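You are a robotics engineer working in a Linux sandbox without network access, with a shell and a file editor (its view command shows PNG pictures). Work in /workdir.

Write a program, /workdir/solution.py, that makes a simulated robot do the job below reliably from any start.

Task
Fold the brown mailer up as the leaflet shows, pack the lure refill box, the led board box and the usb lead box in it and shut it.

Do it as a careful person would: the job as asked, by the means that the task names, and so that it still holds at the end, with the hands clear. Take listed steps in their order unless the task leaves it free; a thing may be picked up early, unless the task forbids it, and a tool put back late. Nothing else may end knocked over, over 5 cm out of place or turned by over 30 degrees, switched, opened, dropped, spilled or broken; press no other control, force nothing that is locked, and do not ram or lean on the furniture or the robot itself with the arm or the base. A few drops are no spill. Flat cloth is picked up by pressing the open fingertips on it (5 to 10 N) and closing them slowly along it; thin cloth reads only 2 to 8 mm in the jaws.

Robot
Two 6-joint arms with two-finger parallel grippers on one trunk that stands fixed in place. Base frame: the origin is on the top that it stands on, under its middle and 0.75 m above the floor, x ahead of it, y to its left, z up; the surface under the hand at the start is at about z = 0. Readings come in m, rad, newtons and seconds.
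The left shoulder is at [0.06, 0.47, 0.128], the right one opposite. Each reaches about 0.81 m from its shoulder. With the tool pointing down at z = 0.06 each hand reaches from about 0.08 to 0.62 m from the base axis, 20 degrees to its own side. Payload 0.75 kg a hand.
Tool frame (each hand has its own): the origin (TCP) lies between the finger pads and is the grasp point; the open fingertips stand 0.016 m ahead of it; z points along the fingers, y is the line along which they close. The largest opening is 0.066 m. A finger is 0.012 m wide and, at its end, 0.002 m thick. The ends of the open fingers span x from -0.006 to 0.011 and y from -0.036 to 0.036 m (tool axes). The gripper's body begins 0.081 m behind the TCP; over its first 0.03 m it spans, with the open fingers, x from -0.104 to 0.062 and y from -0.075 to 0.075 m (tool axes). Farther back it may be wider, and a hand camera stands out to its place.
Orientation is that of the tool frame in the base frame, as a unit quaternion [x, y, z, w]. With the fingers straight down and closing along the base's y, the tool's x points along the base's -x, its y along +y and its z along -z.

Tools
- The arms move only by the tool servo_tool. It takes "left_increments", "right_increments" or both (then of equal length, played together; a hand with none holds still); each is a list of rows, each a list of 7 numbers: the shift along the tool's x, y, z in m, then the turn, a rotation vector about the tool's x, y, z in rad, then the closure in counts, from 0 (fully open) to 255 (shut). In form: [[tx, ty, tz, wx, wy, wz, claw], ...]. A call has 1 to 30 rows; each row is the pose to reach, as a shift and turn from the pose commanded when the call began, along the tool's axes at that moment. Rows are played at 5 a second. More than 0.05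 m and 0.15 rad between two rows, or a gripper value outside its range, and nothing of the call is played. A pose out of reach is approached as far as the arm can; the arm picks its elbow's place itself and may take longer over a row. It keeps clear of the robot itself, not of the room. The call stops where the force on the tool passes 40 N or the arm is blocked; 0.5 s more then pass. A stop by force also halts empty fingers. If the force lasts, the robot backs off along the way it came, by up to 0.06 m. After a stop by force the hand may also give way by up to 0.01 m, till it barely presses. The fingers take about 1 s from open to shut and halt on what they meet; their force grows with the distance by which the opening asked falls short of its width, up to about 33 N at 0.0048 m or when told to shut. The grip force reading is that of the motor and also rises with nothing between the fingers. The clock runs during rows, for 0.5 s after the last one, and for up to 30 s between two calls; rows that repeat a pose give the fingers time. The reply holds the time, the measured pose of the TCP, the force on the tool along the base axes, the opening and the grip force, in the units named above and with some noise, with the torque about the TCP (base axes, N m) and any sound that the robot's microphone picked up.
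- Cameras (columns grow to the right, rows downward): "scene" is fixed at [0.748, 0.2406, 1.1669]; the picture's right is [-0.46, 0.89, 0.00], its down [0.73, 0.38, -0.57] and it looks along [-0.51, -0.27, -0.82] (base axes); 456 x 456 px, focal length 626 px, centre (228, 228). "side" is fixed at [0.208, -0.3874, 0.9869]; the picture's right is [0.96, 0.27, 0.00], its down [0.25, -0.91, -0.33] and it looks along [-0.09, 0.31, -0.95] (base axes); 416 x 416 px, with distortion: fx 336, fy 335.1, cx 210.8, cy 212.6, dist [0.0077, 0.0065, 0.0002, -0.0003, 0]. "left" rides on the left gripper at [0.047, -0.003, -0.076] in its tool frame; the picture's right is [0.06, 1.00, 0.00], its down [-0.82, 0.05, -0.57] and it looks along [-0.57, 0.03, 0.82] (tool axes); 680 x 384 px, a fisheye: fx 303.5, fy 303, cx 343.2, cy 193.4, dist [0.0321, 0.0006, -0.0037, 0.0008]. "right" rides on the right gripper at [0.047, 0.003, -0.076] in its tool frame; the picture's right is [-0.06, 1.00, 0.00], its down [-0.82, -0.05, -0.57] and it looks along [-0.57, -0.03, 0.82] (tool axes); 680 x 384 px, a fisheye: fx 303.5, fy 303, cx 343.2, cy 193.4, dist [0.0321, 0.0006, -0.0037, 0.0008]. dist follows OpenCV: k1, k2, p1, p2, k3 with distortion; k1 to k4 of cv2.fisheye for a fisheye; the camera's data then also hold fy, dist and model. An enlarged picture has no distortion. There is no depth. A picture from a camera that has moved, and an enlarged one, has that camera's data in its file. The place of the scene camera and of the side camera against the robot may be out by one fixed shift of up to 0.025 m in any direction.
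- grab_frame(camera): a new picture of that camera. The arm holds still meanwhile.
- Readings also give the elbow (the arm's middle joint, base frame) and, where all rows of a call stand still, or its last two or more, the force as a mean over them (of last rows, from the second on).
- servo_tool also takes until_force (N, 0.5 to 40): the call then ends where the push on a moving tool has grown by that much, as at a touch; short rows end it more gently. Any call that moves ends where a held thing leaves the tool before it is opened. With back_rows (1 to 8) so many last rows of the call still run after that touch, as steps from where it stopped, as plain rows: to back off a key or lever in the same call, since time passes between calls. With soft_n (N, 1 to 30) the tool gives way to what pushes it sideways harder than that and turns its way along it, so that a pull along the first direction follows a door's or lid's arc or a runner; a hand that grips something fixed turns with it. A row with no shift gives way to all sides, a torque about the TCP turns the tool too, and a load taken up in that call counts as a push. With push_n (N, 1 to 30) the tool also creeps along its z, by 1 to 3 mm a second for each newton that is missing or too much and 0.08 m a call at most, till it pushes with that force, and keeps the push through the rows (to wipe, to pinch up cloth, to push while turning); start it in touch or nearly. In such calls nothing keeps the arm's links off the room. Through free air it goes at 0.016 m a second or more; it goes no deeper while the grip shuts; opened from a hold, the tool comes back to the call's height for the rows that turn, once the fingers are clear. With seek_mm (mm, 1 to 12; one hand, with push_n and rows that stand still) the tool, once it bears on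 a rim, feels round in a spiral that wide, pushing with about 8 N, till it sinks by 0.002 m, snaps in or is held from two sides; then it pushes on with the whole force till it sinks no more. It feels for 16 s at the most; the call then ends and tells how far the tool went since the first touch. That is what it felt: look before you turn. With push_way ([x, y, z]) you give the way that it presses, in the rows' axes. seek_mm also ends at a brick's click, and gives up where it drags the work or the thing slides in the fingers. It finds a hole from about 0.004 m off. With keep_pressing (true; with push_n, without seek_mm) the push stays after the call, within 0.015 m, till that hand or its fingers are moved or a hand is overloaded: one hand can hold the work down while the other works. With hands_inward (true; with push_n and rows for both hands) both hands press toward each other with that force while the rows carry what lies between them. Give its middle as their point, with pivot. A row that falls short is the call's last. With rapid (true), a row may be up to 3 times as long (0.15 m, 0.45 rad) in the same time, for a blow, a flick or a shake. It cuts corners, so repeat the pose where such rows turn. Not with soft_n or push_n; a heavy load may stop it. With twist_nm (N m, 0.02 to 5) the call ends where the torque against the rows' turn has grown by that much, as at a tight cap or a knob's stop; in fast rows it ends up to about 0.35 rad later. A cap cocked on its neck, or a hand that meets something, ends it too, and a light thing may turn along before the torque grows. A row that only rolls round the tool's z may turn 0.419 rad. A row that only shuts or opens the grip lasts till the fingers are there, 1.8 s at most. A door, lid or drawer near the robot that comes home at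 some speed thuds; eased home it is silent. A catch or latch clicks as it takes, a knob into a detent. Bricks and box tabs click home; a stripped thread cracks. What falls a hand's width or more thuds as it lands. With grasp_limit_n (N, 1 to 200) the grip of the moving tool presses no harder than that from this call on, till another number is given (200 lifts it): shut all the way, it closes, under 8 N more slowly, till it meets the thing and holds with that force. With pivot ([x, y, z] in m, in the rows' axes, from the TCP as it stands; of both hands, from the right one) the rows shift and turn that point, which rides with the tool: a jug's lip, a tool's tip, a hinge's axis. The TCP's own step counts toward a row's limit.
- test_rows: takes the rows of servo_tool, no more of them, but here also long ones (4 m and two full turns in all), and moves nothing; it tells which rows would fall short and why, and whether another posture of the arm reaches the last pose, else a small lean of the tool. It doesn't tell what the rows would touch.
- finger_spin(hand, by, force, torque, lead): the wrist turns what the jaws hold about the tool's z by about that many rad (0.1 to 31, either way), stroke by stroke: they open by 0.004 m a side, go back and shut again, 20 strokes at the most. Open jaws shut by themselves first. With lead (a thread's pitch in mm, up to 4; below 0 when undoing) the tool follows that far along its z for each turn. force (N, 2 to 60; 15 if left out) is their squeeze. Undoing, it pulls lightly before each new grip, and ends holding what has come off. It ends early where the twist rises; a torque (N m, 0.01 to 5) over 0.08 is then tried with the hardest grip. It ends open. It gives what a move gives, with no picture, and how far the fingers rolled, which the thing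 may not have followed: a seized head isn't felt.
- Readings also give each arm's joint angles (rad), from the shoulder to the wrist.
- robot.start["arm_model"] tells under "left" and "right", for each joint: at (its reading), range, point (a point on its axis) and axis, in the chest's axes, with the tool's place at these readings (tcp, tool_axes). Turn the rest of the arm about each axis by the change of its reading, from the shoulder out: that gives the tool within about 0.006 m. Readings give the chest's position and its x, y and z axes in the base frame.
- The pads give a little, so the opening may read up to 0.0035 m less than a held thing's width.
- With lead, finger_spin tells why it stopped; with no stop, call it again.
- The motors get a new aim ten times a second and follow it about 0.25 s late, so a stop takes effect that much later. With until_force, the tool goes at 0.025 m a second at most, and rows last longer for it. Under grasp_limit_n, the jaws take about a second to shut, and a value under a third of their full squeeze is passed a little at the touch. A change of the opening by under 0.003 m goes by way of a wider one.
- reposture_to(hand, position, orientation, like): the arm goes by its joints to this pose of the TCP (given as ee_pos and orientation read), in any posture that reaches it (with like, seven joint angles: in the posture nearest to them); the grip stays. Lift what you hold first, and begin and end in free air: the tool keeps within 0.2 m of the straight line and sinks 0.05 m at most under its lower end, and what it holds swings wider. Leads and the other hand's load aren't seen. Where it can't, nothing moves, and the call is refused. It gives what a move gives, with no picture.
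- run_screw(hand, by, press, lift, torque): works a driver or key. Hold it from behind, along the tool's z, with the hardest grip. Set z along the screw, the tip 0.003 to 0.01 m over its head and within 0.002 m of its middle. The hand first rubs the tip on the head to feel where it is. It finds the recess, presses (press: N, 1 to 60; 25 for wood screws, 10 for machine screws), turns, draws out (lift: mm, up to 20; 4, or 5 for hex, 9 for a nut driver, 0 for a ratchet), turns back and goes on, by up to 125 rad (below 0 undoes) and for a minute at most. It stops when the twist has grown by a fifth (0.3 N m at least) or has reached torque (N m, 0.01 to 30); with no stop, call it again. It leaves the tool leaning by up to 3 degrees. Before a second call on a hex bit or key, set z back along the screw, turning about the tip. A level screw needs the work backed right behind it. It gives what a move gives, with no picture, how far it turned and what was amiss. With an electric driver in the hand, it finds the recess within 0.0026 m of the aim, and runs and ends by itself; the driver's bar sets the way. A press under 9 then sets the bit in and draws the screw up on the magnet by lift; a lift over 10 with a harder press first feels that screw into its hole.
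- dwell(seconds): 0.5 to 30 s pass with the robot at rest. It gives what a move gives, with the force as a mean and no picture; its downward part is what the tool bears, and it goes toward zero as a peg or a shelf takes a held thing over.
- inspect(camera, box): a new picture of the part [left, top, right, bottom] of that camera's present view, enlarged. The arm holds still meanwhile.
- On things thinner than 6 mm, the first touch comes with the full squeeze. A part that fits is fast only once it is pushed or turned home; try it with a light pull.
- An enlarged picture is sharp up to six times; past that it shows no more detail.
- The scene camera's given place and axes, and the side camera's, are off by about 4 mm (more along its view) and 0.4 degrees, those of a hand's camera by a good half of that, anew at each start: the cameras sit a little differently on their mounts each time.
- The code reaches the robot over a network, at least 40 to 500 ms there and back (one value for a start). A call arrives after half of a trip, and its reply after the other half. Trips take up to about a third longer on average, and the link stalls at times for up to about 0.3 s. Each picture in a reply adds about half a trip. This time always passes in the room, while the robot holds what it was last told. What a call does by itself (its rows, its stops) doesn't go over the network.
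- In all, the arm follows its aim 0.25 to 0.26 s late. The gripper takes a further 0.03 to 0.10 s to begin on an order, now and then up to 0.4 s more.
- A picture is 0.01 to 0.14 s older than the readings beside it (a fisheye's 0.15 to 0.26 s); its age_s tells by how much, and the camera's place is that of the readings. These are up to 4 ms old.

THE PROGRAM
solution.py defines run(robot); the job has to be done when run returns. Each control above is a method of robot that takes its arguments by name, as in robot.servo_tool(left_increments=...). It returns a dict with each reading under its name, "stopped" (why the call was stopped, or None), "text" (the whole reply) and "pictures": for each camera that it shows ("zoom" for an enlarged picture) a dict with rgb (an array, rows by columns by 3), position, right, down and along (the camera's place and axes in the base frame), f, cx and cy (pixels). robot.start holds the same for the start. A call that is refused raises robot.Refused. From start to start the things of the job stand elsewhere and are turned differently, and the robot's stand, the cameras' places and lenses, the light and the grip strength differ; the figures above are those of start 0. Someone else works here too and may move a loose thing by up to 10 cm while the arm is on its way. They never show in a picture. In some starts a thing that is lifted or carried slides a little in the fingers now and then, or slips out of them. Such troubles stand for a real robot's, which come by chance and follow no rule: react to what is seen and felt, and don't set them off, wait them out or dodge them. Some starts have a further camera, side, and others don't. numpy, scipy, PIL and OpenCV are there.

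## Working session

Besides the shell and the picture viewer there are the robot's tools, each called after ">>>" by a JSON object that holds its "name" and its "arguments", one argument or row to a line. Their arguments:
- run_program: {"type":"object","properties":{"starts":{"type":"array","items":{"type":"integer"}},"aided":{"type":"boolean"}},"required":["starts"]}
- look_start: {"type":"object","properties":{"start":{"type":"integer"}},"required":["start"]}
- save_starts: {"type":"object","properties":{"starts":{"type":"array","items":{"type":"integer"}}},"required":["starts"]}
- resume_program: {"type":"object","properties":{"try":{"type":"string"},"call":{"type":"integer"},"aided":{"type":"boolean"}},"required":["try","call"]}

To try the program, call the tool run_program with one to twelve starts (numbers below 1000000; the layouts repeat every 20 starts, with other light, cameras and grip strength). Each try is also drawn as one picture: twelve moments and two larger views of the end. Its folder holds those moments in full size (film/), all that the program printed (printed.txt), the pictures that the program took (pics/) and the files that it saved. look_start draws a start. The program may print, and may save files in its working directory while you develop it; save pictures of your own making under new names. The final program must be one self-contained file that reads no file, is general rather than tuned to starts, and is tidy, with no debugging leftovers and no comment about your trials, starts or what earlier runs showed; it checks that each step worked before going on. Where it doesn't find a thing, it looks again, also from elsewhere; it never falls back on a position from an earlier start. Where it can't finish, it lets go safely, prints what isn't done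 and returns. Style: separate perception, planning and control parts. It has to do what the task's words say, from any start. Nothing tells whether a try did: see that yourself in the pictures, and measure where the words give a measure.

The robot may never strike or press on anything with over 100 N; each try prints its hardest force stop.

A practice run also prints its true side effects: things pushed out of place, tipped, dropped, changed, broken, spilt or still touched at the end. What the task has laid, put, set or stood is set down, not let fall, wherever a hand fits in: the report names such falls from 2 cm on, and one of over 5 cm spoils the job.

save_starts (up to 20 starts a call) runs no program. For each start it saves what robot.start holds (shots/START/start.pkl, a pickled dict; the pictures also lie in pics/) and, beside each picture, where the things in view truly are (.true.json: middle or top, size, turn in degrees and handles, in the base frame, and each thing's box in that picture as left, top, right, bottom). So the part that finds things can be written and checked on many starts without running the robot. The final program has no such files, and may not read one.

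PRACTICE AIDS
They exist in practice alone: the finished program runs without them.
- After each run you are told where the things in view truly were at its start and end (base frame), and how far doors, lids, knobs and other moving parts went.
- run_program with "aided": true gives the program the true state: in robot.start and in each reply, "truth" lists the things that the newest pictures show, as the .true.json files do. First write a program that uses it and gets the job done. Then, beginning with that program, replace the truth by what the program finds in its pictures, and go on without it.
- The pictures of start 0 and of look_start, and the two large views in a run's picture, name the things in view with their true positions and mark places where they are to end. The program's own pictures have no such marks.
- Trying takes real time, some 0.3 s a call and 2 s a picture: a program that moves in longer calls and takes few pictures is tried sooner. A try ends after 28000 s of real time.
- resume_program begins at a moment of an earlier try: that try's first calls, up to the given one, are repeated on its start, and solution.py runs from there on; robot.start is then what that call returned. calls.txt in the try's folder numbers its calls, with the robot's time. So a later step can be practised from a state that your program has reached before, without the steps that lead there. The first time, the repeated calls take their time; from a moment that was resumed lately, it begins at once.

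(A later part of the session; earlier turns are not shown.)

>>> {"name": "run_program", "arguments": {
  "starts": [8,4],
  "aided": true
}}

```text
start 8: the program ran to its end; ended at 284 s after 106 calls; force stops 0; side effects: none; picture: runs/041_start8/film.png
truly, at the start (base frame, m): brown mailer middle [0.206, -0.016, 0.002], turned -109.0 degrees; lure refill box middle [0.133, -0.321, 0.02], turned -94.0 degrees; brown mailer inside top [0.21, -0.018, 0.003], turned -109.0 degrees; led board box middle [0.221, -0.322, 0.02], turned -91.0 degrees; usb lead box middle [0.309, -0.322, 0.021], turned -87.0 degrees; spares board middle [0.221, -0.322, 0.006], turned -91.0 degrees; brown mailer right lid wing middle [0.338, -0.172, 0.002], turned to 0.0 degrees (shut 90.0, open 0.0); brown mailer right back ear middle [0.251, -0.153, 0.002], turned to 0.0 degrees (shut 90.0, open 0.0); brown mailer right inner wall middle [0.143, -0.2, 0.002], turned to 0.0 degrees (shut 90.0, open 0.0); brown mailer left inner wall middle [0.269, 0.167, 0.002], turned to 0.0 degrees (shut 90.0, open 0.0); brown mailer right wall top middle [0.154, -0.168, 0.002], turned to 0.0 degrees (shut 90.0, open 0.0); brown mailer right outer wall middle [0.166, -0.135, 0.002], turned to -0.0 degrees (shut 90.0, open 0.0); brown mailer left wall top middle [0.258, 0.135, 0.002], turned to 0.0 degrees (shut 90.0, open 0.0); brown mailer lid middle [0.371, -0.073, 0.002], turned to -0.0 degrees (shut 90.0, open 0.0); brown mailer tuck flap middle [0.449, -0.099, 0.002], turned to -0.0 degrees (shut 90.0, open 0.0); brown mailer back wall middle [0.29, -0.045, 0.002], turned to -0.0 degrees (shut 90.0, open 0.0)
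truly, at the end (base frame, m): brown mailer middle [0.183, 0.025, 0.039], turned -127.0 degrees; lure refill box middle [0.133, -0.321, 0.02], turned -94.0 degrees; brown mailer inside top [0.186, 0.022, 0.037], turned -127.0 degrees; led board box middle [0.221, -0.322, 0.02], turned -91.0 degrees; usb lead box middle [0.309, -0.322, 0.021], turned -87.0 degrees; brown mailer right front ear middle [0.092, -0.05, 0.101], turned to 1.4 degrees (shut 90.0, open 0.0); spares board middle [0.221, -0.322, 0.006], turned -91.0 degrees; brown mailer right inner wall middle [0.065, -0.129, 0.039], turned to -0.1 degrees (shut 90.0, open 0.0); brown mailer right wall top middle [0.086, -0.102, 0.039], turned to -0.1 degrees (shut 90.0, open 0.0); brown mailer left front ear middle [0.231, 0.133, 0.101], turned to -0.9 degrees (shut 90.0, open 0.0); brown mailer right outer wall middle [0.107, -0.075, 0.039], turned to 0.1 degrees (shut 90.0, open 0.0); brown mailer right lid wing middle [0.247, -0.157, 0.002], turned to 1.2 degrees (shut 90.0, open 0.0); brown mailer right back ear middle [0.171, -0.111, 0.002], turned to 0.3 degrees (shut 90.0, open 0.0); brown mailer left inner wall middle [0.301, 0.179, 0.039], turned to 1.2 degrees (shut 90.0, open 0.0); brown mailer left wall top middle [0.28, 0.152, 0.039], turned to -0.4 degrees (shut 90.0, open 0.0)
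truly, parts that move: brown mailer right lid wing turns from 90 (shut) to 0 (open) degrees: 0 at the start, -0.9 to 5 on the way, 1.2 at the end; brown mailer right back ear turns from 90 (shut) to 0 (open) degrees: 0 at the start, 0 to 0.3 on the way, 0.3 at the end; brown mailer right inner wall turns from 90 (shut) to 0 (open) degrees: 0 at the start, -0.1 to 0 on the way, -0.1 at the end; brown mailer left inner wall turns from 90 (shut) to 0 (open) degrees: 0 at the start, 0 to 1.6 on the way, 1.2 at the end; brown mailer right wall top turns from 90 (shut) to 0 (open) degrees: 0 at the start, -0.1 to 0 on the way, -0.1 at the end; brown mailer right outer wall turns from 90 (shut) to 0 (open) degrees: -0 at the start, -0 to 0.8 on the way, 0.1 at the end; brown mailer left wall top turns from 90 (shut) to 0 (open) degrees: 0 at the start, -1.2 to 1 on the way, -0.4 at the end; brown mailer lid turns from 90 (shut) to 0 (open) degrees: -0 at the start, -0.1 to 8.7 on the way, 0.4 at the end

start 4: the program ran to its end; ended at 408 s after 179 calls; force stops 1, the hardest at 40 N; side effects: none; picture: runs/041_start4/film.png
truly, at the start (base frame, m): brown mailer middle [0.269, -0.15, 0.002], turned 112.0 degrees; lure refill box middle [0.355, 0.206, 0.02], turned 37.0 degrees; brown mailer inside top [0.265, -0.152, 0.003], turned 112.0 degrees; led board box middle [0.298, 0.272, 0.02], turned 40.0 degrees; usb lead box middle [0.241, 0.339, 0.021], turned 44.0 degrees; brown mailer front wall middle [0.35, -0.117, 0.002], turned to 0.0 degrees (shut 90.0, open 0.0); brown mailer right front ear middle [0.305, -0.011, 0.002], turned to -0.0 degrees (shut 90.0, open 0.0); brown mailer right outer wall middle [0.221, -0.035, 0.002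], turned to -0.0 degrees (shut 90.0, open 0.0); brown mailer right wall top middle [0.208, -0.002, 0.002], turned to 0.0 degrees (shut 90.0, open 0.0); brown mailer left front ear middle [0.392, -0.224, 0.002], turned to -0.0 degrees (shut 90.0, open 0.0); brown mailer right inner wall middle [0.195, 0.029, 0.002], turned to 0.0 degrees (shut 90.0, open 0.0); brown mailer right back ear middle [0.145, -0.077, 0.002], turned to 0.0 degrees (shut 90.0, open 0.0); brown mailer back wall middle [0.187, -0.184, 0.002], turned to -0.0 degrees (shut 90.0, open 0.0); brown mailer left outer wall middle [0.316, -0.266, 0.002], turned to -0.0 degrees (shut 90.0, open 0.0); brown mailer left wall top middle [0.329, -0.298, 0.002], turned to 0.0 degrees (shut 90.0, open 0.0); spares board middle [0.298, 0.272, 0.006], turned 40.0 degrees
truly, at the end (base frame, m): brown mailer middle [0.126, -0.158, 0.002], turned -83.0 degrees; lure refill box middle [0.355, 0.206, 0.02], turned 37.0 degrees; brown mailer inside top [0.13, -0.157, 0.003], turned -83.0 degrees; led board box middle [0.298, 0.272, 0.02], turned 40.0 degrees; usb lead box middle [0.241, 0.339, 0.021], turned 44.0 degrees; brown mailer front wall middle [0.066, -0.165, 0.033], turned to 83.0 degrees (shut 90.0, open 0.0); brown mailer left lid wing middle [0.287, -0.032, 0.002], turned to 1.2 degrees (shut 90.0, open 0.0); brown mailer left front ear middle [0.052, -0.051, 0.031], turned to 0.2 degrees (shut 90.0, open 0.0); brown mailer back wall middle [0.214, -0.147, 0.002], turned to -0.1 degrees (shut 90.0, open 0.0); brown mailer right front ear middle [0.08, -0.279, 0.031], turned to 0.2 degrees (shut 90.0, open 0.0); brown mailer left outer wall middle [0.111, -0.034, 0.002], turned to 0.0 degrees (shut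 90.0, open 0.0); brown mailer right outer wall middle [0.141, -0.282, 0.002], turned to 0.1 degrees (shut 90.0, open 0.0); brown mailer left back ear middle [0.198, -0.033, 0.002], turned to 0.8 degrees (shut 90.0, open 0.0); brown mailer tuck flap middle [0.381, -0.126, 0.002], turned to 0.8 degrees (shut 90.0, open 0.0); brown mailer lid middle [0.299, -0.136, 0.002], turned to 0.1 degrees (shut 90.0, open 0.0); brown mailer right back ear middle [0.226, -0.261, 0.002], turned to 0.5 degrees (shut 90.0, open 0.0)
truly, parts that move: brown mailer front wall turns from 90 (shut) to 0 (open) degrees: 0 at the start, 0 to 140.6 on the way, 83 at the end; brown mailer right front ear turns from 90 (shut) to 0 (open) degrees: -0 at the start, -11.7 to 0.2 on the way, 0.2 at the end; brown mailer right outer wall turns from 90 (shut) to 0 (open) degrees: -0 at the start, -0.4 to 2.3 on the way, 0.1 at the end; brown mailer right wall top turns from 90 (shut) to 0 (open) degrees: 0 at the start, -0.1 to 1.2 on the way, 0.9 at the end; brown mailer left front ear turns from 90 (shut) to 0 (open) degrees: -0 at the start, -11.7 to 0.2 on the way, 0.2 at the end; brown mailer right inner wall turns from 90 (shut) to 0 (open) degrees: 0 at the start, -0.1 to 0.1 on the way, 0.1 at the end; brown mailer right back ear turns from 90 (shut) to 0 (open) degrees: 0 at the start, 0 to 0.6 on the way, 0.5 at the end; brown mailer back wall turns from 90 (shut) to 0 (open) degrees: -0 at the start, -0.7 to 2.5 on the way, -0.1 at the end
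```

```bash
cd /workdir; W=200 ./lg 041 8 | grep -v "glance sh" | tail -42; echo; W=200 ./lg 041 4 | grep -v "glance sh\|snap\|grip r\|raise r"
```

```text
== cal call 2 t=4 cpu=1 |  | [206, -16, 2] -109 t0
 plan ('lift', 'front') 0.12 R:alo=62,asi=0,fli=1 1s
[8] grip r tip [-59.6 -88.5   0.5] err [ 4.  -5.1 -1.3] F [-4. -6. 20.] op 60.6
[9] raise r tip [-58.7 -87.2   1.6] err [ 5.  -3.9 -1.4] F [-8. -6. 12.] op 60.2
    snap 10 | FW=2 | [207, -18, 2] -109 t0
[11] fold r tip [-59.9 -71.7  25.4] err [ 3.5 -0.5 -4.1] F [13. -5. 20.] op 60.4
    snap 12 | FW=49 | [211, -19, 2] -110 t0
== FW=20 call 15 t=34 cpu=2 | FW=21 | [214, -18, 2] -110 t0
 plan ('lift', 'front') 0.01 R:alo=30,asi=0,fli=1 0s
[20] grip r tip [-27.2 -82.    1.8] err [ 4.4  2.2 -1.2] F [-7. -4. 11.] op 51.5
[21] fold r tip [-27.8 -69.2  20.7] err [ 3.7  3.9 -5.7] F [ 9. -4. 19.] op 44.8
    snap 22 | FW=91 | [214, -19, 2] -110 t0
== FW=45 call 25 t=51 cpu=3 | FW=47 | [217, -18, 2] -110 t0
 plan ('lift', 'front') 0.01 R:alo=30,asi=0,fli=1 0s
[30] grip r tip [-29.  -68.2   1.9] err [ 2.6  6.3 -1.1] F [-8. -2. 11.] op 26.2
[31] fold r tip [-28.  -55.9   3.4] err [ 3.4  0.  -1.4] F [12. -6. 21.] op 2.1
    snap 32 | FW=127 | [217, -18, 2] -110 t0
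== FW=67 call 35 t=71 cpu=3 | FW=69 | [222, -19, 2] -111 t0
 plan ('overfold', 'front') 0.0 R:alo=-45,asi=0,fli=1 0s
[40] fold r tip [ 46.5 -32.7   8.4] err [ 3.  -0.9 -0.4] F [ 7. -6. 20.] op 20.8
    snap 41 | FW=136 LFE=-3 RFE=-3 | [225, -21, 2] -110 t0
== FW=81 call 45 t=101 cpu=5 | FW=81 | [230, -21, 2] -110 t0
 plan ('lift', 'back') 0.67 R:azi=45,lea=52,rol=90,fol=0,ris=0 L:alo=-60,asi=0,fli=-1 0s
 plan ('lift', 'back') 0.67 R:azi=45,lea=52,rol=315,fol=0,ris=0 L:alo=-60,asi=0,fli=-1 0s
[55] grip l tip [ 61.6 -64.3  41.7] err [-0.1 -0.5 -2.2] F [-1. -0.  0.] op 1.9
[56] rock l tip [ 51.9 -63.4  98.7] err [ 0.9  0.5 -7. ] F [ 6.  3. -0.] op 1.9
[58] down l tip [ 63.3 -69.5  42.4] err [ 1.6 -5.5 -1.4] F [-7. -7. -0.] op 2.2
    snap 59 | FW=91 RLW=3 | [219, -16, 11] -108 t9
[60] shift l tip [31.4 -7.8  3.1] err [ -0.4 -11.2  -0.6] F [ 2. -4. 25.] op 0.0
    snap 61 | BW=9 FW=67 L=6 RLW=2 | [209, -11, 2] -107 t0
[62] fold r tip [ 90.8  51.  138.7] err [-0.4  4.   3.4] F [-3.  5. -0.] op 0.1
    snap 63 | BW=81 FW=67 L=9 RLW=5 | [209, -11, 2] -107 t0
== FW=68 BW=41 call 69 t=164 cpu=8 | BW=41 FW=67 | [211, -11, 2] -107 t0
 plan ('overfold', 'back') 0.8 R:azi=60,lea=68,rol=90,fol=0,ris=0 L:x=-158,y=46,azi=150,lea=36,rol=45 2s
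[76] grip l tip [-160.2   44.5    2.9] err [-0.6 -1.1 -2.7] F [ 3. -0. 23.] op 0.0
[79] fold r tip [61.4 -9.2 49.9] err [ 0.9  2.2 -1.5] F [-0.  3.  2.] op 0.1
    snap 80 | BW=68 FW=67? LIW=2 | [167, 37, 2] -130 t0
  [86] NO sh0.08 mv [1.1 4.7 2.2] BAD BW=80/40 FW~90 BW~90 TF~90 LFE~90 LBE~90 LLW~90 LOW~90 LIW~90 RBE~90 RLW~90 ROW~90 RIW~90
  [106] seen sh0.06 mv [-14.7 -11.3  -3.6] BAD BW=76/40 FW~90 BW~90 L~90 TF~90 LFE~90 LBE~90 LLW~90 LOW~90 LIW~90 RFE~90 RBE~90 RLW~90 ROW~90 RWT~90 RIW~90
dev.Trouble: the mailer cannot be made out


== cal call 2 t=5 cpu=1 |  | [269, -150, 2] 112 t0
 plan ('lift', 'front') 0.36 R:alo=-62,asi=0,fli=-1 1s
[11] fold r tip [ 59.1 -62.1  22.4] err [-4.7  9.  -7.1] F [-4.  3. 21.] op 51.7
==  call 15 t=32 cpu=2 |  | [261, -155, 2] 112 t0
 plan ('lift', 'front') 0.33 R:alo=-62,asi=0,fli=-1 0s
[23] fold r tip [ 59.  -62.7  22.2] err [-4.8  9.  -7. ] F [-2.  1. 20.] op 51.3
==  call 27 t=57 cpu=3 |  | [252, -161, 2] 112 t0
 plan ('lift', 'front') 0.36 R:alo=-62,asi=0,fli=-1 0s
[35] fold r tip [ 59.8 -62.4  23. ] err [-4.   8.4 -6.9] F [-0. -1. 20.] op 51.3
==  call 39 t=82 cpu=4 |  | [245, -165, 2] 111 t0
 plan ('lift', 'front') 0.32 R:alo=-62,asi=0,fli=-1 0s
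[47] fold r tip [ 58.3 -65.3  25.6] err [-5.4  6.4 -3.6] F [-3. -1. 23.] op 59.9
== FW=20 call 51 t=106 cpu=4 | FW=21 | [233, -171, 2] 111 t0
 plan ('lift', 'front') 0.35 R:alo=-62,asi=0,fli=-1 0s
[57] fold r tip [ 60.2 -66.1  27.1] err [-3.6  7.   0.6] F [-4.  2. 27.] op 48.1
== FW=38 call 61 t=123 cpu=5 | FW=39 | [226, -175, 2] 110 t0
 plan ('lift', 'front') 0.4 R:alo=-30,asi=-16,fli=-1 0s
[67] fold r tip [ 29.4 -52.8   3.7] err [-2.4  3.6 -2.6] F [-1. -5. 22.] op 2.8
== FW=68 call 71 t=143 cpu=5 | FW=68 | [221, -174, 2] 110 t0
 plan ('overfold', 'front') 0.32 R:alo=-45,asi=0,fli=-1 0s
[76] fold r tip [ 39.6 -27.9   8.3] err [-7.   3.9 -0.5] F [ 1. -6. 14.] op 19.5
  [81] NO sh0.26 mv [4.9 7.3 2.4] BAD FW=76/70 FW~90 LOW~90 RBE~90 RLW~90 RIW~90
  [85] seen sh0.92 mv [-0.6 34.5  1.8] FW~0
== FW=70 call 85 t=177 cpu=8 | FW=70 | [189, -185, 2] 111 t0
 plan ('overfold', 'front') 0.51 R:alo=0,asi=-16,fli=-1 0s
[90] fold r tip [  0.3 -28.9   9.3] err [-1.5  0.9 -0.7] F [-1. -8. 20.] op 21.8
   TEXT 93 ['stopped in row 2 (right hand): the force on the tool passed its limit at 40 N (the readings are from after the stop); the commanded pose is now the measured one']
[93] back+open+leave STOPPED r tip [  0.6 -30.3  12. ] err [0. 0. 0.] F [-2.  2.  8.] op 32.7
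== FW=112 call 95 t=204 cpu=8 | FW=115 | [184, -186, 2] 111 t0
 slide R:alo=40,asi=0,fli=1 [ 186.3 -185.1  111.4] -> [346.3 -25.1 151.4] 9
   TEXT 96 ['stopped in row 17 (right hand): the arm was blocked; the commanded pose is now the measured one']
  no travel ['right'] ((25,),)
  [100] NO sh0.03 mv [ 0.   1.9 -0.1] BAD FW=112/84 FW~90 LFE~90 LOW~90 LIW~90
  [103] NO sh0.05 mv [ 0.9 -4.1  0.5] BAD FW=113/84 FW~90 TF~90 LFE~90 LOW~90 LIW~90 RFE~90 RBE~90 RLW~90 ROW~90 RIW~90
  [107] seen sh0.87 mv [  0.8  38.1 -44.1]
 slide R:alo=40,asi=0,fli=-1 [ 150.5 -198.2   67.3] -> [ 190.5 -138.2  -72.7] 15
  [109] NO sh0.63 mv [-1.5 -2.6 -0.3]
 plan ('lift', 'back') 0.77 L:azi=135,lea=52,rol=225,fol=0,ris=0 R:alo=60,asi=0,fli=1 11s
[126] rock r tip [-53.5 -55.6 101.1] err [-2.5  5.4 -5. ] F [-5.  2.  0.] op 1.8
[128] down r tip [-64.1 -61.5  43.6] err [-2.4 -0.3 -0.7] F [ 6. -6.  2.] op 2.3
[130] shift r tip [-33.1   4.5   7.4] err [-1.4  0.7  3.5] F [ 0. -5. 38.] op 0.0
[132] fold l tip [-87.   53.9 135.8] err [ 1.5  6.3 -1.4] F [ 6.  2. -1.] op 0.0
== FW=84 call 139 t=311 cpu=21 | FW=83 | [169, -137, 2] -78 t0
 plan ('lift', 'back') 1.04 L:azi=135,lea=52,rol=225,fol=0,ris=0 R:alo=-30,asi=12,fli=1 0s
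[146] rock r tip [ 28.7 -57.4 101.6] err [-7.4  3.6 14.5] F [-5.  1.  0.] op 1.7
[148] down r tip [ 17.3 -59.4  61.4] err [-10.3   1.6  17.7] F [ 7. -3.  0.] op 2.7
[150] shift r tip [ 8.5  3.1 10.7] err [-4.6 -0.8  6.7] F [-1.  1.  2.] op 0.2
[152] fold l tip [-86.2  52.5 135.4] err [ 2.3  4.9 -1.8] F [ 6.  2. -0.] op 0.0
== FW=85 call 159 t=358 cpu=22 | FW=84 | [148, -147, 2] -81 t0
 plan ('lift', 'back') 1.14 L:azi=135,lea=52,rol=225,fol=0,ris=0 R:alo=-30,asi=12,fli=1 0s
[166] rock r tip [ 29.3 -57.6  99.2] err [-6.8  2.7 12. ] F [-5.  1.  1.] op 2.3
[168] down r tip [ 19.5 -59.9  57.3] err [-8.1  0.5 13.5] F [ 8. -4.  1.] op 2.8
[170] shift r tip [10.3  4.2  8.3] err [-2.9  0.4  4.3] F [-0.  0.  3.] op 0.2
[172] fold l tip [-87.5  51.6 134.2] err [ 1.1  4.1 -2.9] F [ 6.  3. -0.] op 0.0
== FW=84 call 179 t=406 cpu=24 | FW=83 | [126, -158, 2] -83 t0
dev.Trouble: dev: stuck
```

```bash
cd /workdir; ls; wc -l src/*.py; cat solution.py
```

```text
__pycache__
ctl.py
dev.py
ed.py
exp.py
harness.py
id1.py
lg
lib.py
mock.py
my
o
ortho.py
pics
runs
shots
solution.py
src
start0
t1.py
t2.py
t3.py
t4.py
t5.py
t6.py
t7.py
t8.py
t9.py
   122 src/a_geometry.py
    93 src/b_mailer.py
   173 src/c_robot.py
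   517 src/d_vision.py
   199 src/e_planning.py
   624 src/e_strokes.py
    84 src/e_tslides.py
   165 src/e_umoves.py
   164 src/f_control.py
   266 src/g_bench.py
   192 src/h_job.py
  2599 total
import sys; sys.path.insert(0,'/workdir')
from exp import *
@guarded
def run(robot):
    b=begin(robot,cls=Dev); b.snaps=True; b.survey(); mark(b,'cal')
    b.patience={**b.patience,('lift','front'):8,('lift','back'):3,'roll':1,'fold':3}
    b.work_off(b.agenda.walls)
    for p in PARCELS: b.pack(p); mark(b,p.name)
    b.work_off(b.agenda.lid)
```

```bash
cd /workdir; cat src/a_geometry.py src/b_mailer.py src/c_robot.py
```

```text
"""Fold a roll-end mailer from its flat blank, pack three small boxes in it and shut it.

Lengths are in millimetres and angles in radians, unless a name or call says degrees.
Poses are 4 x 4 matrices in the robot's base frame.
"""
import functools
import heapq
import itertools
import re
from collections import Counter, namedtuple

import cv2
import numpy as np
from scipy import ndimage, optimize, sparse
from scipy.sparse import csgraph
from scipy.spatial.distance import cdist
from scipy.spatial.transform import Rotation


class Trouble(Exception):
    """A step did not go as it should."""


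# ======================================================================================
# Geometry
# ======================================================================================

X, Y, Z = np.eye(3)
rad = np.radians


def vec(*values):
    return np.array(values, float)


def unit(v):
    v = np.asarray(v, float)
    return v / (np.linalg.norm(v, axis=-1, keepdims=True) + 1e-12)


def scaled(factors, vectors):
    return np.asarray(factors)[..., None] * vectors


def ramp(values, zero, one):
    return np.clip((values - zero) / (one - zero), 0, 1)


def wrap(angle):
    return (angle + np.pi) % (2 * np.pi) - np.pi


def turn(rotvec):
    """Rotation matrix of a rotation vector."""
    return cv2.Rodrigues(np.asarray(rotvec, float))[0]


def rotvec(R):
    return Rotation.from_matrix(R[:3, :3]).as_rotvec()


def pose(R=np.eye(3), p=(0, 0, 0)):
    T = np.eye(4)
    T[:3, :3] = R
    T[:3, 3] = p
    return T


def planar(x, y, yaw):
    return pose(turn(Z * yaw), (x, y, 0))


def heading(T):
    return np.arctan2(T[1, 0], T[0, 0])


def inverse(T):
    return pose(T[:3, :3].T, -T[:3, :3].T @ T[:3, 3])


def apply(T, points):
    return np.asarray(points, float) @ T[:3, :3].T + T[:3, 3]


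def about(point, axis, angle):
    """The motion that turns space about a line."""
    R = turn(np.asarray(axis) * angle)
    return pose(R, point - R @ point)


def nudged(T, step):
    """T shifted by step[:3] and turned about its own origin by step[3:], in base axes."""
    return pose(turn(step[3:]) @ T[:3, :3], T[:3, 3] + step[:3])


def blend(A, B, share):
    return nudged(A, share * difference(A, B))


def difference(A, B):
    return np.concatenate([B[:3, 3] - A[:3, 3], rotvec(B[:3, :3] @ A[:3, :3].T)])


def axes(z, y):
    """Orientation with this z axis and its y axis as near to y as can be."""
    z = unit(z)
    y = unit(y - z * (y @ z))
    return np.column_stack([np.cross(y, z), y, z])


class Polygon:
    """A convex figure in the plane."""

    def __init__(self, points):
        self.outline = cv2.convexHull(np.array(points, np.float32))[:, 0].astype(float)
        sides = unit(np.roll(self.outline, -1, 0) - self.outline)
        self.normals = np.column_stack([sides[:, 1], -sides[:, 0]])
        self.offsets = np.sum(self.normals * self.outline, 1)

    def beyond(self, xy):
        """How far points lie outside it (negative inside)."""
        return (xy @ self.normals.T - self.offsets).max(-1)


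# ======================================================================================
# The mailer: a tree of stiff panels joined by creases
# ======================================================================================
# Mailer frame: origin under the middle of the floor, x to the right, y toward the lid.

CARD = 3.0
FRONT_Y, BACK_Y, LID_Y, TUCK_Y, TUCK_END = -56.5, 56.5, 119.5, 229.1, 285.4
OUTER_X, TOP_X, INNER_X, INNER_END = 93.3, 156.5, 163.2, 223.7
EAR_X, EAR_END, WING_X, WING_END = 90.0, 142.0, 82.0, 135.8
WALL = 63.0
SIDES = (-1, 1)


class Panel(Polygon):
    """A convex piece of card, given where it lies in the flat blank."""

    def __init__(self, parent, hinge, outward, outline):
        super().__init__(outline)
        self.parent = parent
        self.hinge = vec(*hinge, CARD / 2)
        self.outward = vec(*outward, 0)
        self.axis = np.cross(self.outward, Z)
        self.length = np.max((self.outline - hinge) @ outward)


def make_panels():
    def both_x(half):
        return half + [(-x, y) for x, y in half[::-1]]

    def both_y(half):
        return half + [(x, -y) for x, y in half[::-1]]

    panels = {
        "floor": Panel(None, (0, 0), (0, 1), both_x([(OUTER_X, FRONT_Y), (OUTER_X, BACK_Y)])),
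        "front": Panel("floor", (0, FRONT_Y), (0, -1), both_x([(EAR_X, FRONT_Y), (EAR_X, FRONT_Y - WALL)])),
        "back": Panel("floor", (0, BACK_Y), (0, 1), both_x([(EAR_X, BACK_Y), (EAR_X, LID_Y)])),
        "lid": Panel("back", (0, LID_Y), (0, 1), both_x([(WING_X, LID_Y), (WING_X, TUCK_Y)])),
        "tuck": Panel("lid", (0, TUCK_Y), (0, 1), both_x(
            [(77.2, TUCK_Y), (77.2, 263.5), (75.5, 272), (70.7, 279), (63.5, 283.7), (55, TUCK_END)])),
    }
    ear = [(EAR_X, 60.3), (138, 60.3), (EAR_END, 64), (EAR_END, 101.5), (117.5, 115.5), (EAR_X, 117.3)]
    wing = [(WING_X, 122), (90, 123), (98, 126.5), (109, 134), (118, 143), (127, 154), (WING_END, 168),
            (WING_END, 203), (WING_X, 221.5)]
    for s in SIDES:
        def add(name, parent, x, outline):
            panels[name, s] = Panel(parent, (s * x, 0), (s, 0), [(s * u, v) for u, v in outline])

        add("front ear", "front", EAR_X, [(x, -y) for x, y in ear])
        add("back ear", "back", EAR_X, ear)
        add("wing", "lid", WING_X, wing)
        add("outer", "floor", OUTER_X, both_y([(OUTER_X, 57.5), (TOP_X, 57.5)]))
        add("top", ("outer", s), TOP_X, both_y([(TOP_X, 53.7), (INNER_X, 53.7)]))
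        add("inner", ("top", s), INNER_X, both_y([(INNER_X, 53.7), (INNER_END, 50.7)]))
    return panels


PANELS = make_panels()
NAMES = list(PANELS)
CREASES = NAMES[1:]


class Mailer:
    """Where the mailer stands and how far each crease is folded.

    While its back wall is only a little up, it may have tipped over onto that wall; folds["tipped"] tells so.
    """

    def __init__(self, place, folds=None):
        self.place = place
        self.folds = dict(folds or dict.fromkeys(CREASES, 0.0))

    def folded(self, changes):
        return Mailer(self.place, {**self.folds, **changes})

    def moved(self, place):
        return Mailer(place, self.folds)

    def offset(self, other):
        """About how far the other stands from this one, at the floor's corners."""
        step = difference(self.place, other.place)
        return np.linalg.norm(step[:3]) + 100 * np.linalg.norm(step[3:])

    def frames(self):
        """For each panel, the motion from the flat blank to where it is now."""
        frames = {"floor": self.place}
        if self.folds.get("tipped"):
            frames["floor"] = self.place @ about(PANELS["back"].hinge, PANELS["back"].axis, -self.folds["back"])
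        for name in CREASES:
            panel = PANELS[name]
            frames[name] = frames[panel.parent] @ about(panel.hinge, panel.axis, self.folds[name])
        return frames


# ======================================================================================
# The robot: kinematics and shape
# ======================================================================================

SHOULDERS = {"left": vec(60, 470, 128), "right": vec(60, -470, 128)}
OTHER = {"left": "right", "right": "left"}
UPPER_ARM, FOREARM, HAND, CROOK = 305.9, 300.0, 199.7, 0.1974
JOINT_LOW = vec(-2.2, -1.3, 0.38, -2.75, 0.22, -2.85)
JOINT_HIGH = vec(2.2, 1.17, 2.85, 2.75, 2.1, 2.85)
OPEN, TIP, TIP_X = 66.0, 16.0, 1.7
CAMERA_AT, CAMERA_LOOKS = vec(47, 0, -76), vec(-0.57, 0, 0.82)


def spin(axis, angles):
    """A stack of rotations about the y (1) or z (2) axis."""
    i, j = (axis + 1) % 3, (axis + 2) % 3
    R = np.zeros(np.shape(angles) + (3, 3))
    R[..., axis, axis] = 1
    R[..., i, i] = R[..., j, j] = np.cos(angles)
    R[..., j, i] = np.sin(angles)
    R[..., i, j] = -R[..., j, i]
    return R


def stack_poses(R, p):
    T = np.zeros(np.broadcast_shapes(R.shape[:-2], p.shape[:-1]) + (4, 4))
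    T[..., :3, :3], T[..., :3, 3], T[..., 3, 3] = R, p, 1
    return T


def links(q):
    """Tool pose, elbow, wrist and joint axes in the shoulder's frame, for any stack of joint angles."""
    q = np.moveaxis(np.asarray(q), -1, 0)
    waist = spin(2, q[0])
    elbow = UPPER_ARM * (waist @ spin(1, q[1] + CROOK))[..., 2]
    fore = waist @ spin(1, q[1] + q[2])
    wrist = elbow + FOREARM * fore[..., 2]
    rolled = fore @ spin(2, q[3])
    R = rolled @ spin(1, q[4]) @ spin(2, q[5])
    hinges = [waist[..., 2], waist[..., 1], waist[..., 1], fore[..., 2], rolled[..., 1], R[..., 2]]
    return stack_poses(R, wrist + HAND * R[..., 2]), elbow, wrist, hinges


def solve_joints(T):
    """Joint angles for tool poses in the shoulder's frame; too far a pose gives a straight elbow."""
    w = T[..., :3, 3] - HAND * T[..., :3, 2]
    out = np.hypot(w[..., 0], w[..., 1])
    bend = np.arccos(np.clip((out ** 2 + w[..., 2] ** 2 - UPPER_ARM ** 2 - FOREARM ** 2)
                             / (2 * UPPER_ARM * FOREARM), -1, 1))
    lean = np.arctan2(out, w[..., 2]) - np.arctan2(FOREARM * np.sin(bend), UPPER_ARM + FOREARM * np.cos(bend))
    waist = np.arctan2(w[..., 1], w[..., 0])
    Q = np.swapaxes(spin(2, waist) @ spin(1, lean + bend), -1, -2) @ T[..., :3, :3]
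    return np.stack([waist, lean - CROOK, bend + CROOK, np.arctan2(Q[..., 1, 2], Q[..., 0, 2]),
                     np.arccos(np.clip(Q[..., 2, 2], -1, 1)), np.arctan2(Q[..., 2, 1], -Q[..., 2, 0])], -1)


def joint_room(q):
    """How far the joint that is nearest to the end of its working range is from it."""
    return np.minimum(q - JOINT_LOW, JOINT_HIGH - q).min(-1)


class Chain:
    """One arm as it truly is: errors of the joints' zeros, of its base and of its camera's mount."""

    SPREAD = vec(.02, .015, .015, .08, .04, .05, 5, 5, 3, .007, .007, .002, 2.5, 2.5, 2.5, .005, .005, .005)

    def __init__(self, side, errors=np.zeros(18)):
        self.side, self.errors = side, errors
        self.zeros = errors[:6]
        self.nominal = pose(p=SHOULDERS[side])
        self.base = nudged(self.nominal, errors[6:12])

    def tool(self, q):
        return self.base @ links(q)[0]

    def joints(self, T):
        return solve_joints(inverse(self.base) @ T)

    def camera(self, read_q, read_pose):
        """The true pose of the hand's camera, from the joints and camera pose as they were read."""
        mount = inverse(self.nominal @ links(read_q)[0]) @ read_pose
        return self.tool(read_q + self.zeros) @ nudged(mount, self.errors[12:])

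    def spheres(self, q):
        """Centres of the balls that cover upper arm and forearm; their radii are ARM_RADII."""
        _, elbow, wrist, _ = links(q)
        shares = np.linspace(0.2, 1, 7)[:, None]
        elbow, wrist = elbow[..., None, :], wrist[..., None, :]
        return apply(self.base, np.concatenate([shares * elbow, elbow + shares * (wrist - elbow)], -2))


ARM_RADII = vec(55, 50, 45, 45, 55, 65, 65, 50, 45, 45, 45, 45, 45, 45)


class Frustum:
    """A convex piece of the hand between two rectangles (x from, x to, y from, y to, depth behind the tips)."""

    def __init__(self, near, far):
        ends = [[(x, y, TIP - s) for x, y in ((x0, y0), (x1, y0), (x1, y1), (x0, y1))] for x0, x1, y0, y1, s in (near, far)]
        a, b = np.array(ends, float)
        self.corners = np.vstack([a, b])
        flanks = np.cross(b - a, np.roll(a, -1, 0) - a)
        self.normals = np.vstack([unit(flanks), Z, -Z])
        self.offsets = np.sum(self.normals * np.vstack([a, a[0], b[0]]), 1)
        rims = np.vstack([a, (a + np.roll(a, -1, 0)) / 2]), np.vstack([b, (b + np.roll(b, -1, 0)) / 2])
        self.skin = np.vstack([rims[0] + share * (rims[1] - rims[0]) for share in (0, 0.5, 1)])


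FINGERS = [Frustum(*[(x0, x1, *sorted((0, s * y)), depth) for x0, x1, y, depth in ends])
           for s in (-1, 1) for ends in (((-4.3, 7.7, 2.3, 0), (-28, 30, 25, 60)), ((-28, 30, 25, 60), (-26, 26, 36, 97)))]
FINGER_SIDES = vec(-1, -1, 1, 1)
PALM = [Frustum((-24, 24, -75, 75, 95), (-28, 28, -60, 60, 140)),
        Frustum((-30, 30, -38, 38, 140), (-30, 30, -38, 38, 215)),
        Frustum((28, 64, -18, 18, 78), (20, 64, -18, 18, 125)),
        Frustum((-108, -55, -25, 25, 102), (-116, -28, -25, 25, 160))]
PIECES = FINGERS + PALM
PIECE_SLIDES = np.concatenate([FINGER_SIDES / 2, np.zeros(len(PALM))])[:, None] * Y
PIECE_NORMALS = np.array([piece.normals for piece in PIECES])
PIECE_OFFSETS = np.array([piece.offsets for piece in PIECES])
PIECE_CORNERS = np.array([piece.corners for piece in PIECES])
PIECE_SKINS = np.array([piece.skin for piece in PIECES])


POLE_LOW, POLE_HIGH, POLE_RADIUS, FOOT_RADIUS = vec(0, 0, 95), vec(-240, 0, 800), 20.0, 47.0
BASE_RADIUS, PLATE_RADIUS = 72.0, 108.0


def piece_offsets(opening):
    return PIECE_OFFSETS + opening * np.sum(PIECE_NORMALS * PIECE_SLIDES[:, None], -1)


def hand_skin(T, opening):
    """Points on the hand's surface, by piece, for any stack of tool poses."""
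    local = PIECE_SKINS + np.asarray(opening)[..., None, None, None] * PIECE_SLIDES[:, None]
    return local @ np.swapaxes(T[..., None, :3, :3], -1, -2) + T[..., None, None, :3, 3]


def hand_lows(T, opening):
    """The height of the lowest corner of each piece of the hand, for a row of tool poses."""
    return ((PIECE_CORNERS + opening * PIECE_SLIDES[:, None]) @ T[:, 2, :3].T).min(1).T + T[:, 2, 3:]


def hand_distances(T, opening, points):
    """For each piece of the hand and each point, about how far they are apart (negative inside)."""
    normals = PIECE_NORMALS @ T[:3, :3].T
    offsets = (piece_offsets(opening) + normals @ T[:3, 3]).astype(np.float32)
    heights = normals.reshape(-1, 3).astype(np.float32) @ points.T.astype(np.float32)
    return (heights.reshape(*offsets.shape, -1) - offsets[..., None]).max(1)


class Body:
    """An arm in a row of postures."""

    def __init__(self, chain, q, openings):
        self.tools, self.balls = chain.tool(q), chain.spheres(q)
        self.openings = np.broadcast_to(openings, len(q))
        self.skins = hand_skin(self.tools, self.openings).reshape(len(q), -1, 3)

    def gaps(self, other):
        """For each posture, the gap to the other arm in its only one."""
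        skin, balls = other.skins[0], other.balls[0]
        gaps = np.minimum.reduce([
            (cdist(self.balls.reshape(-1, 3), balls) - ARM_RADII).min(1).reshape(self.balls.shape[:2]) - ARM_RADII,
            cdist(self.balls.reshape(-1, 3), skin[::3]).min(1).reshape(self.balls.shape[:2]) - ARM_RADII]).min(1)
        coarse = self.skins[:, ::3]
        gaps = np.minimum(gaps, (cdist(coarse.reshape(-1, 3), balls) - ARM_RADII).reshape(len(gaps), -1).min(1))
        near = np.linalg.norm((self.tools - other.tools) @ vec(0, 0, -90, 1), axis=1) < 330
        for i in np.flatnonzero(near):
            gaps[i] = min(gaps[i], hand_distances(self.tools[i], self.openings[i], skin).min(),
                          hand_distances(other.tools[0], other.openings[0], self.skins[i]).min())
        return gaps
```

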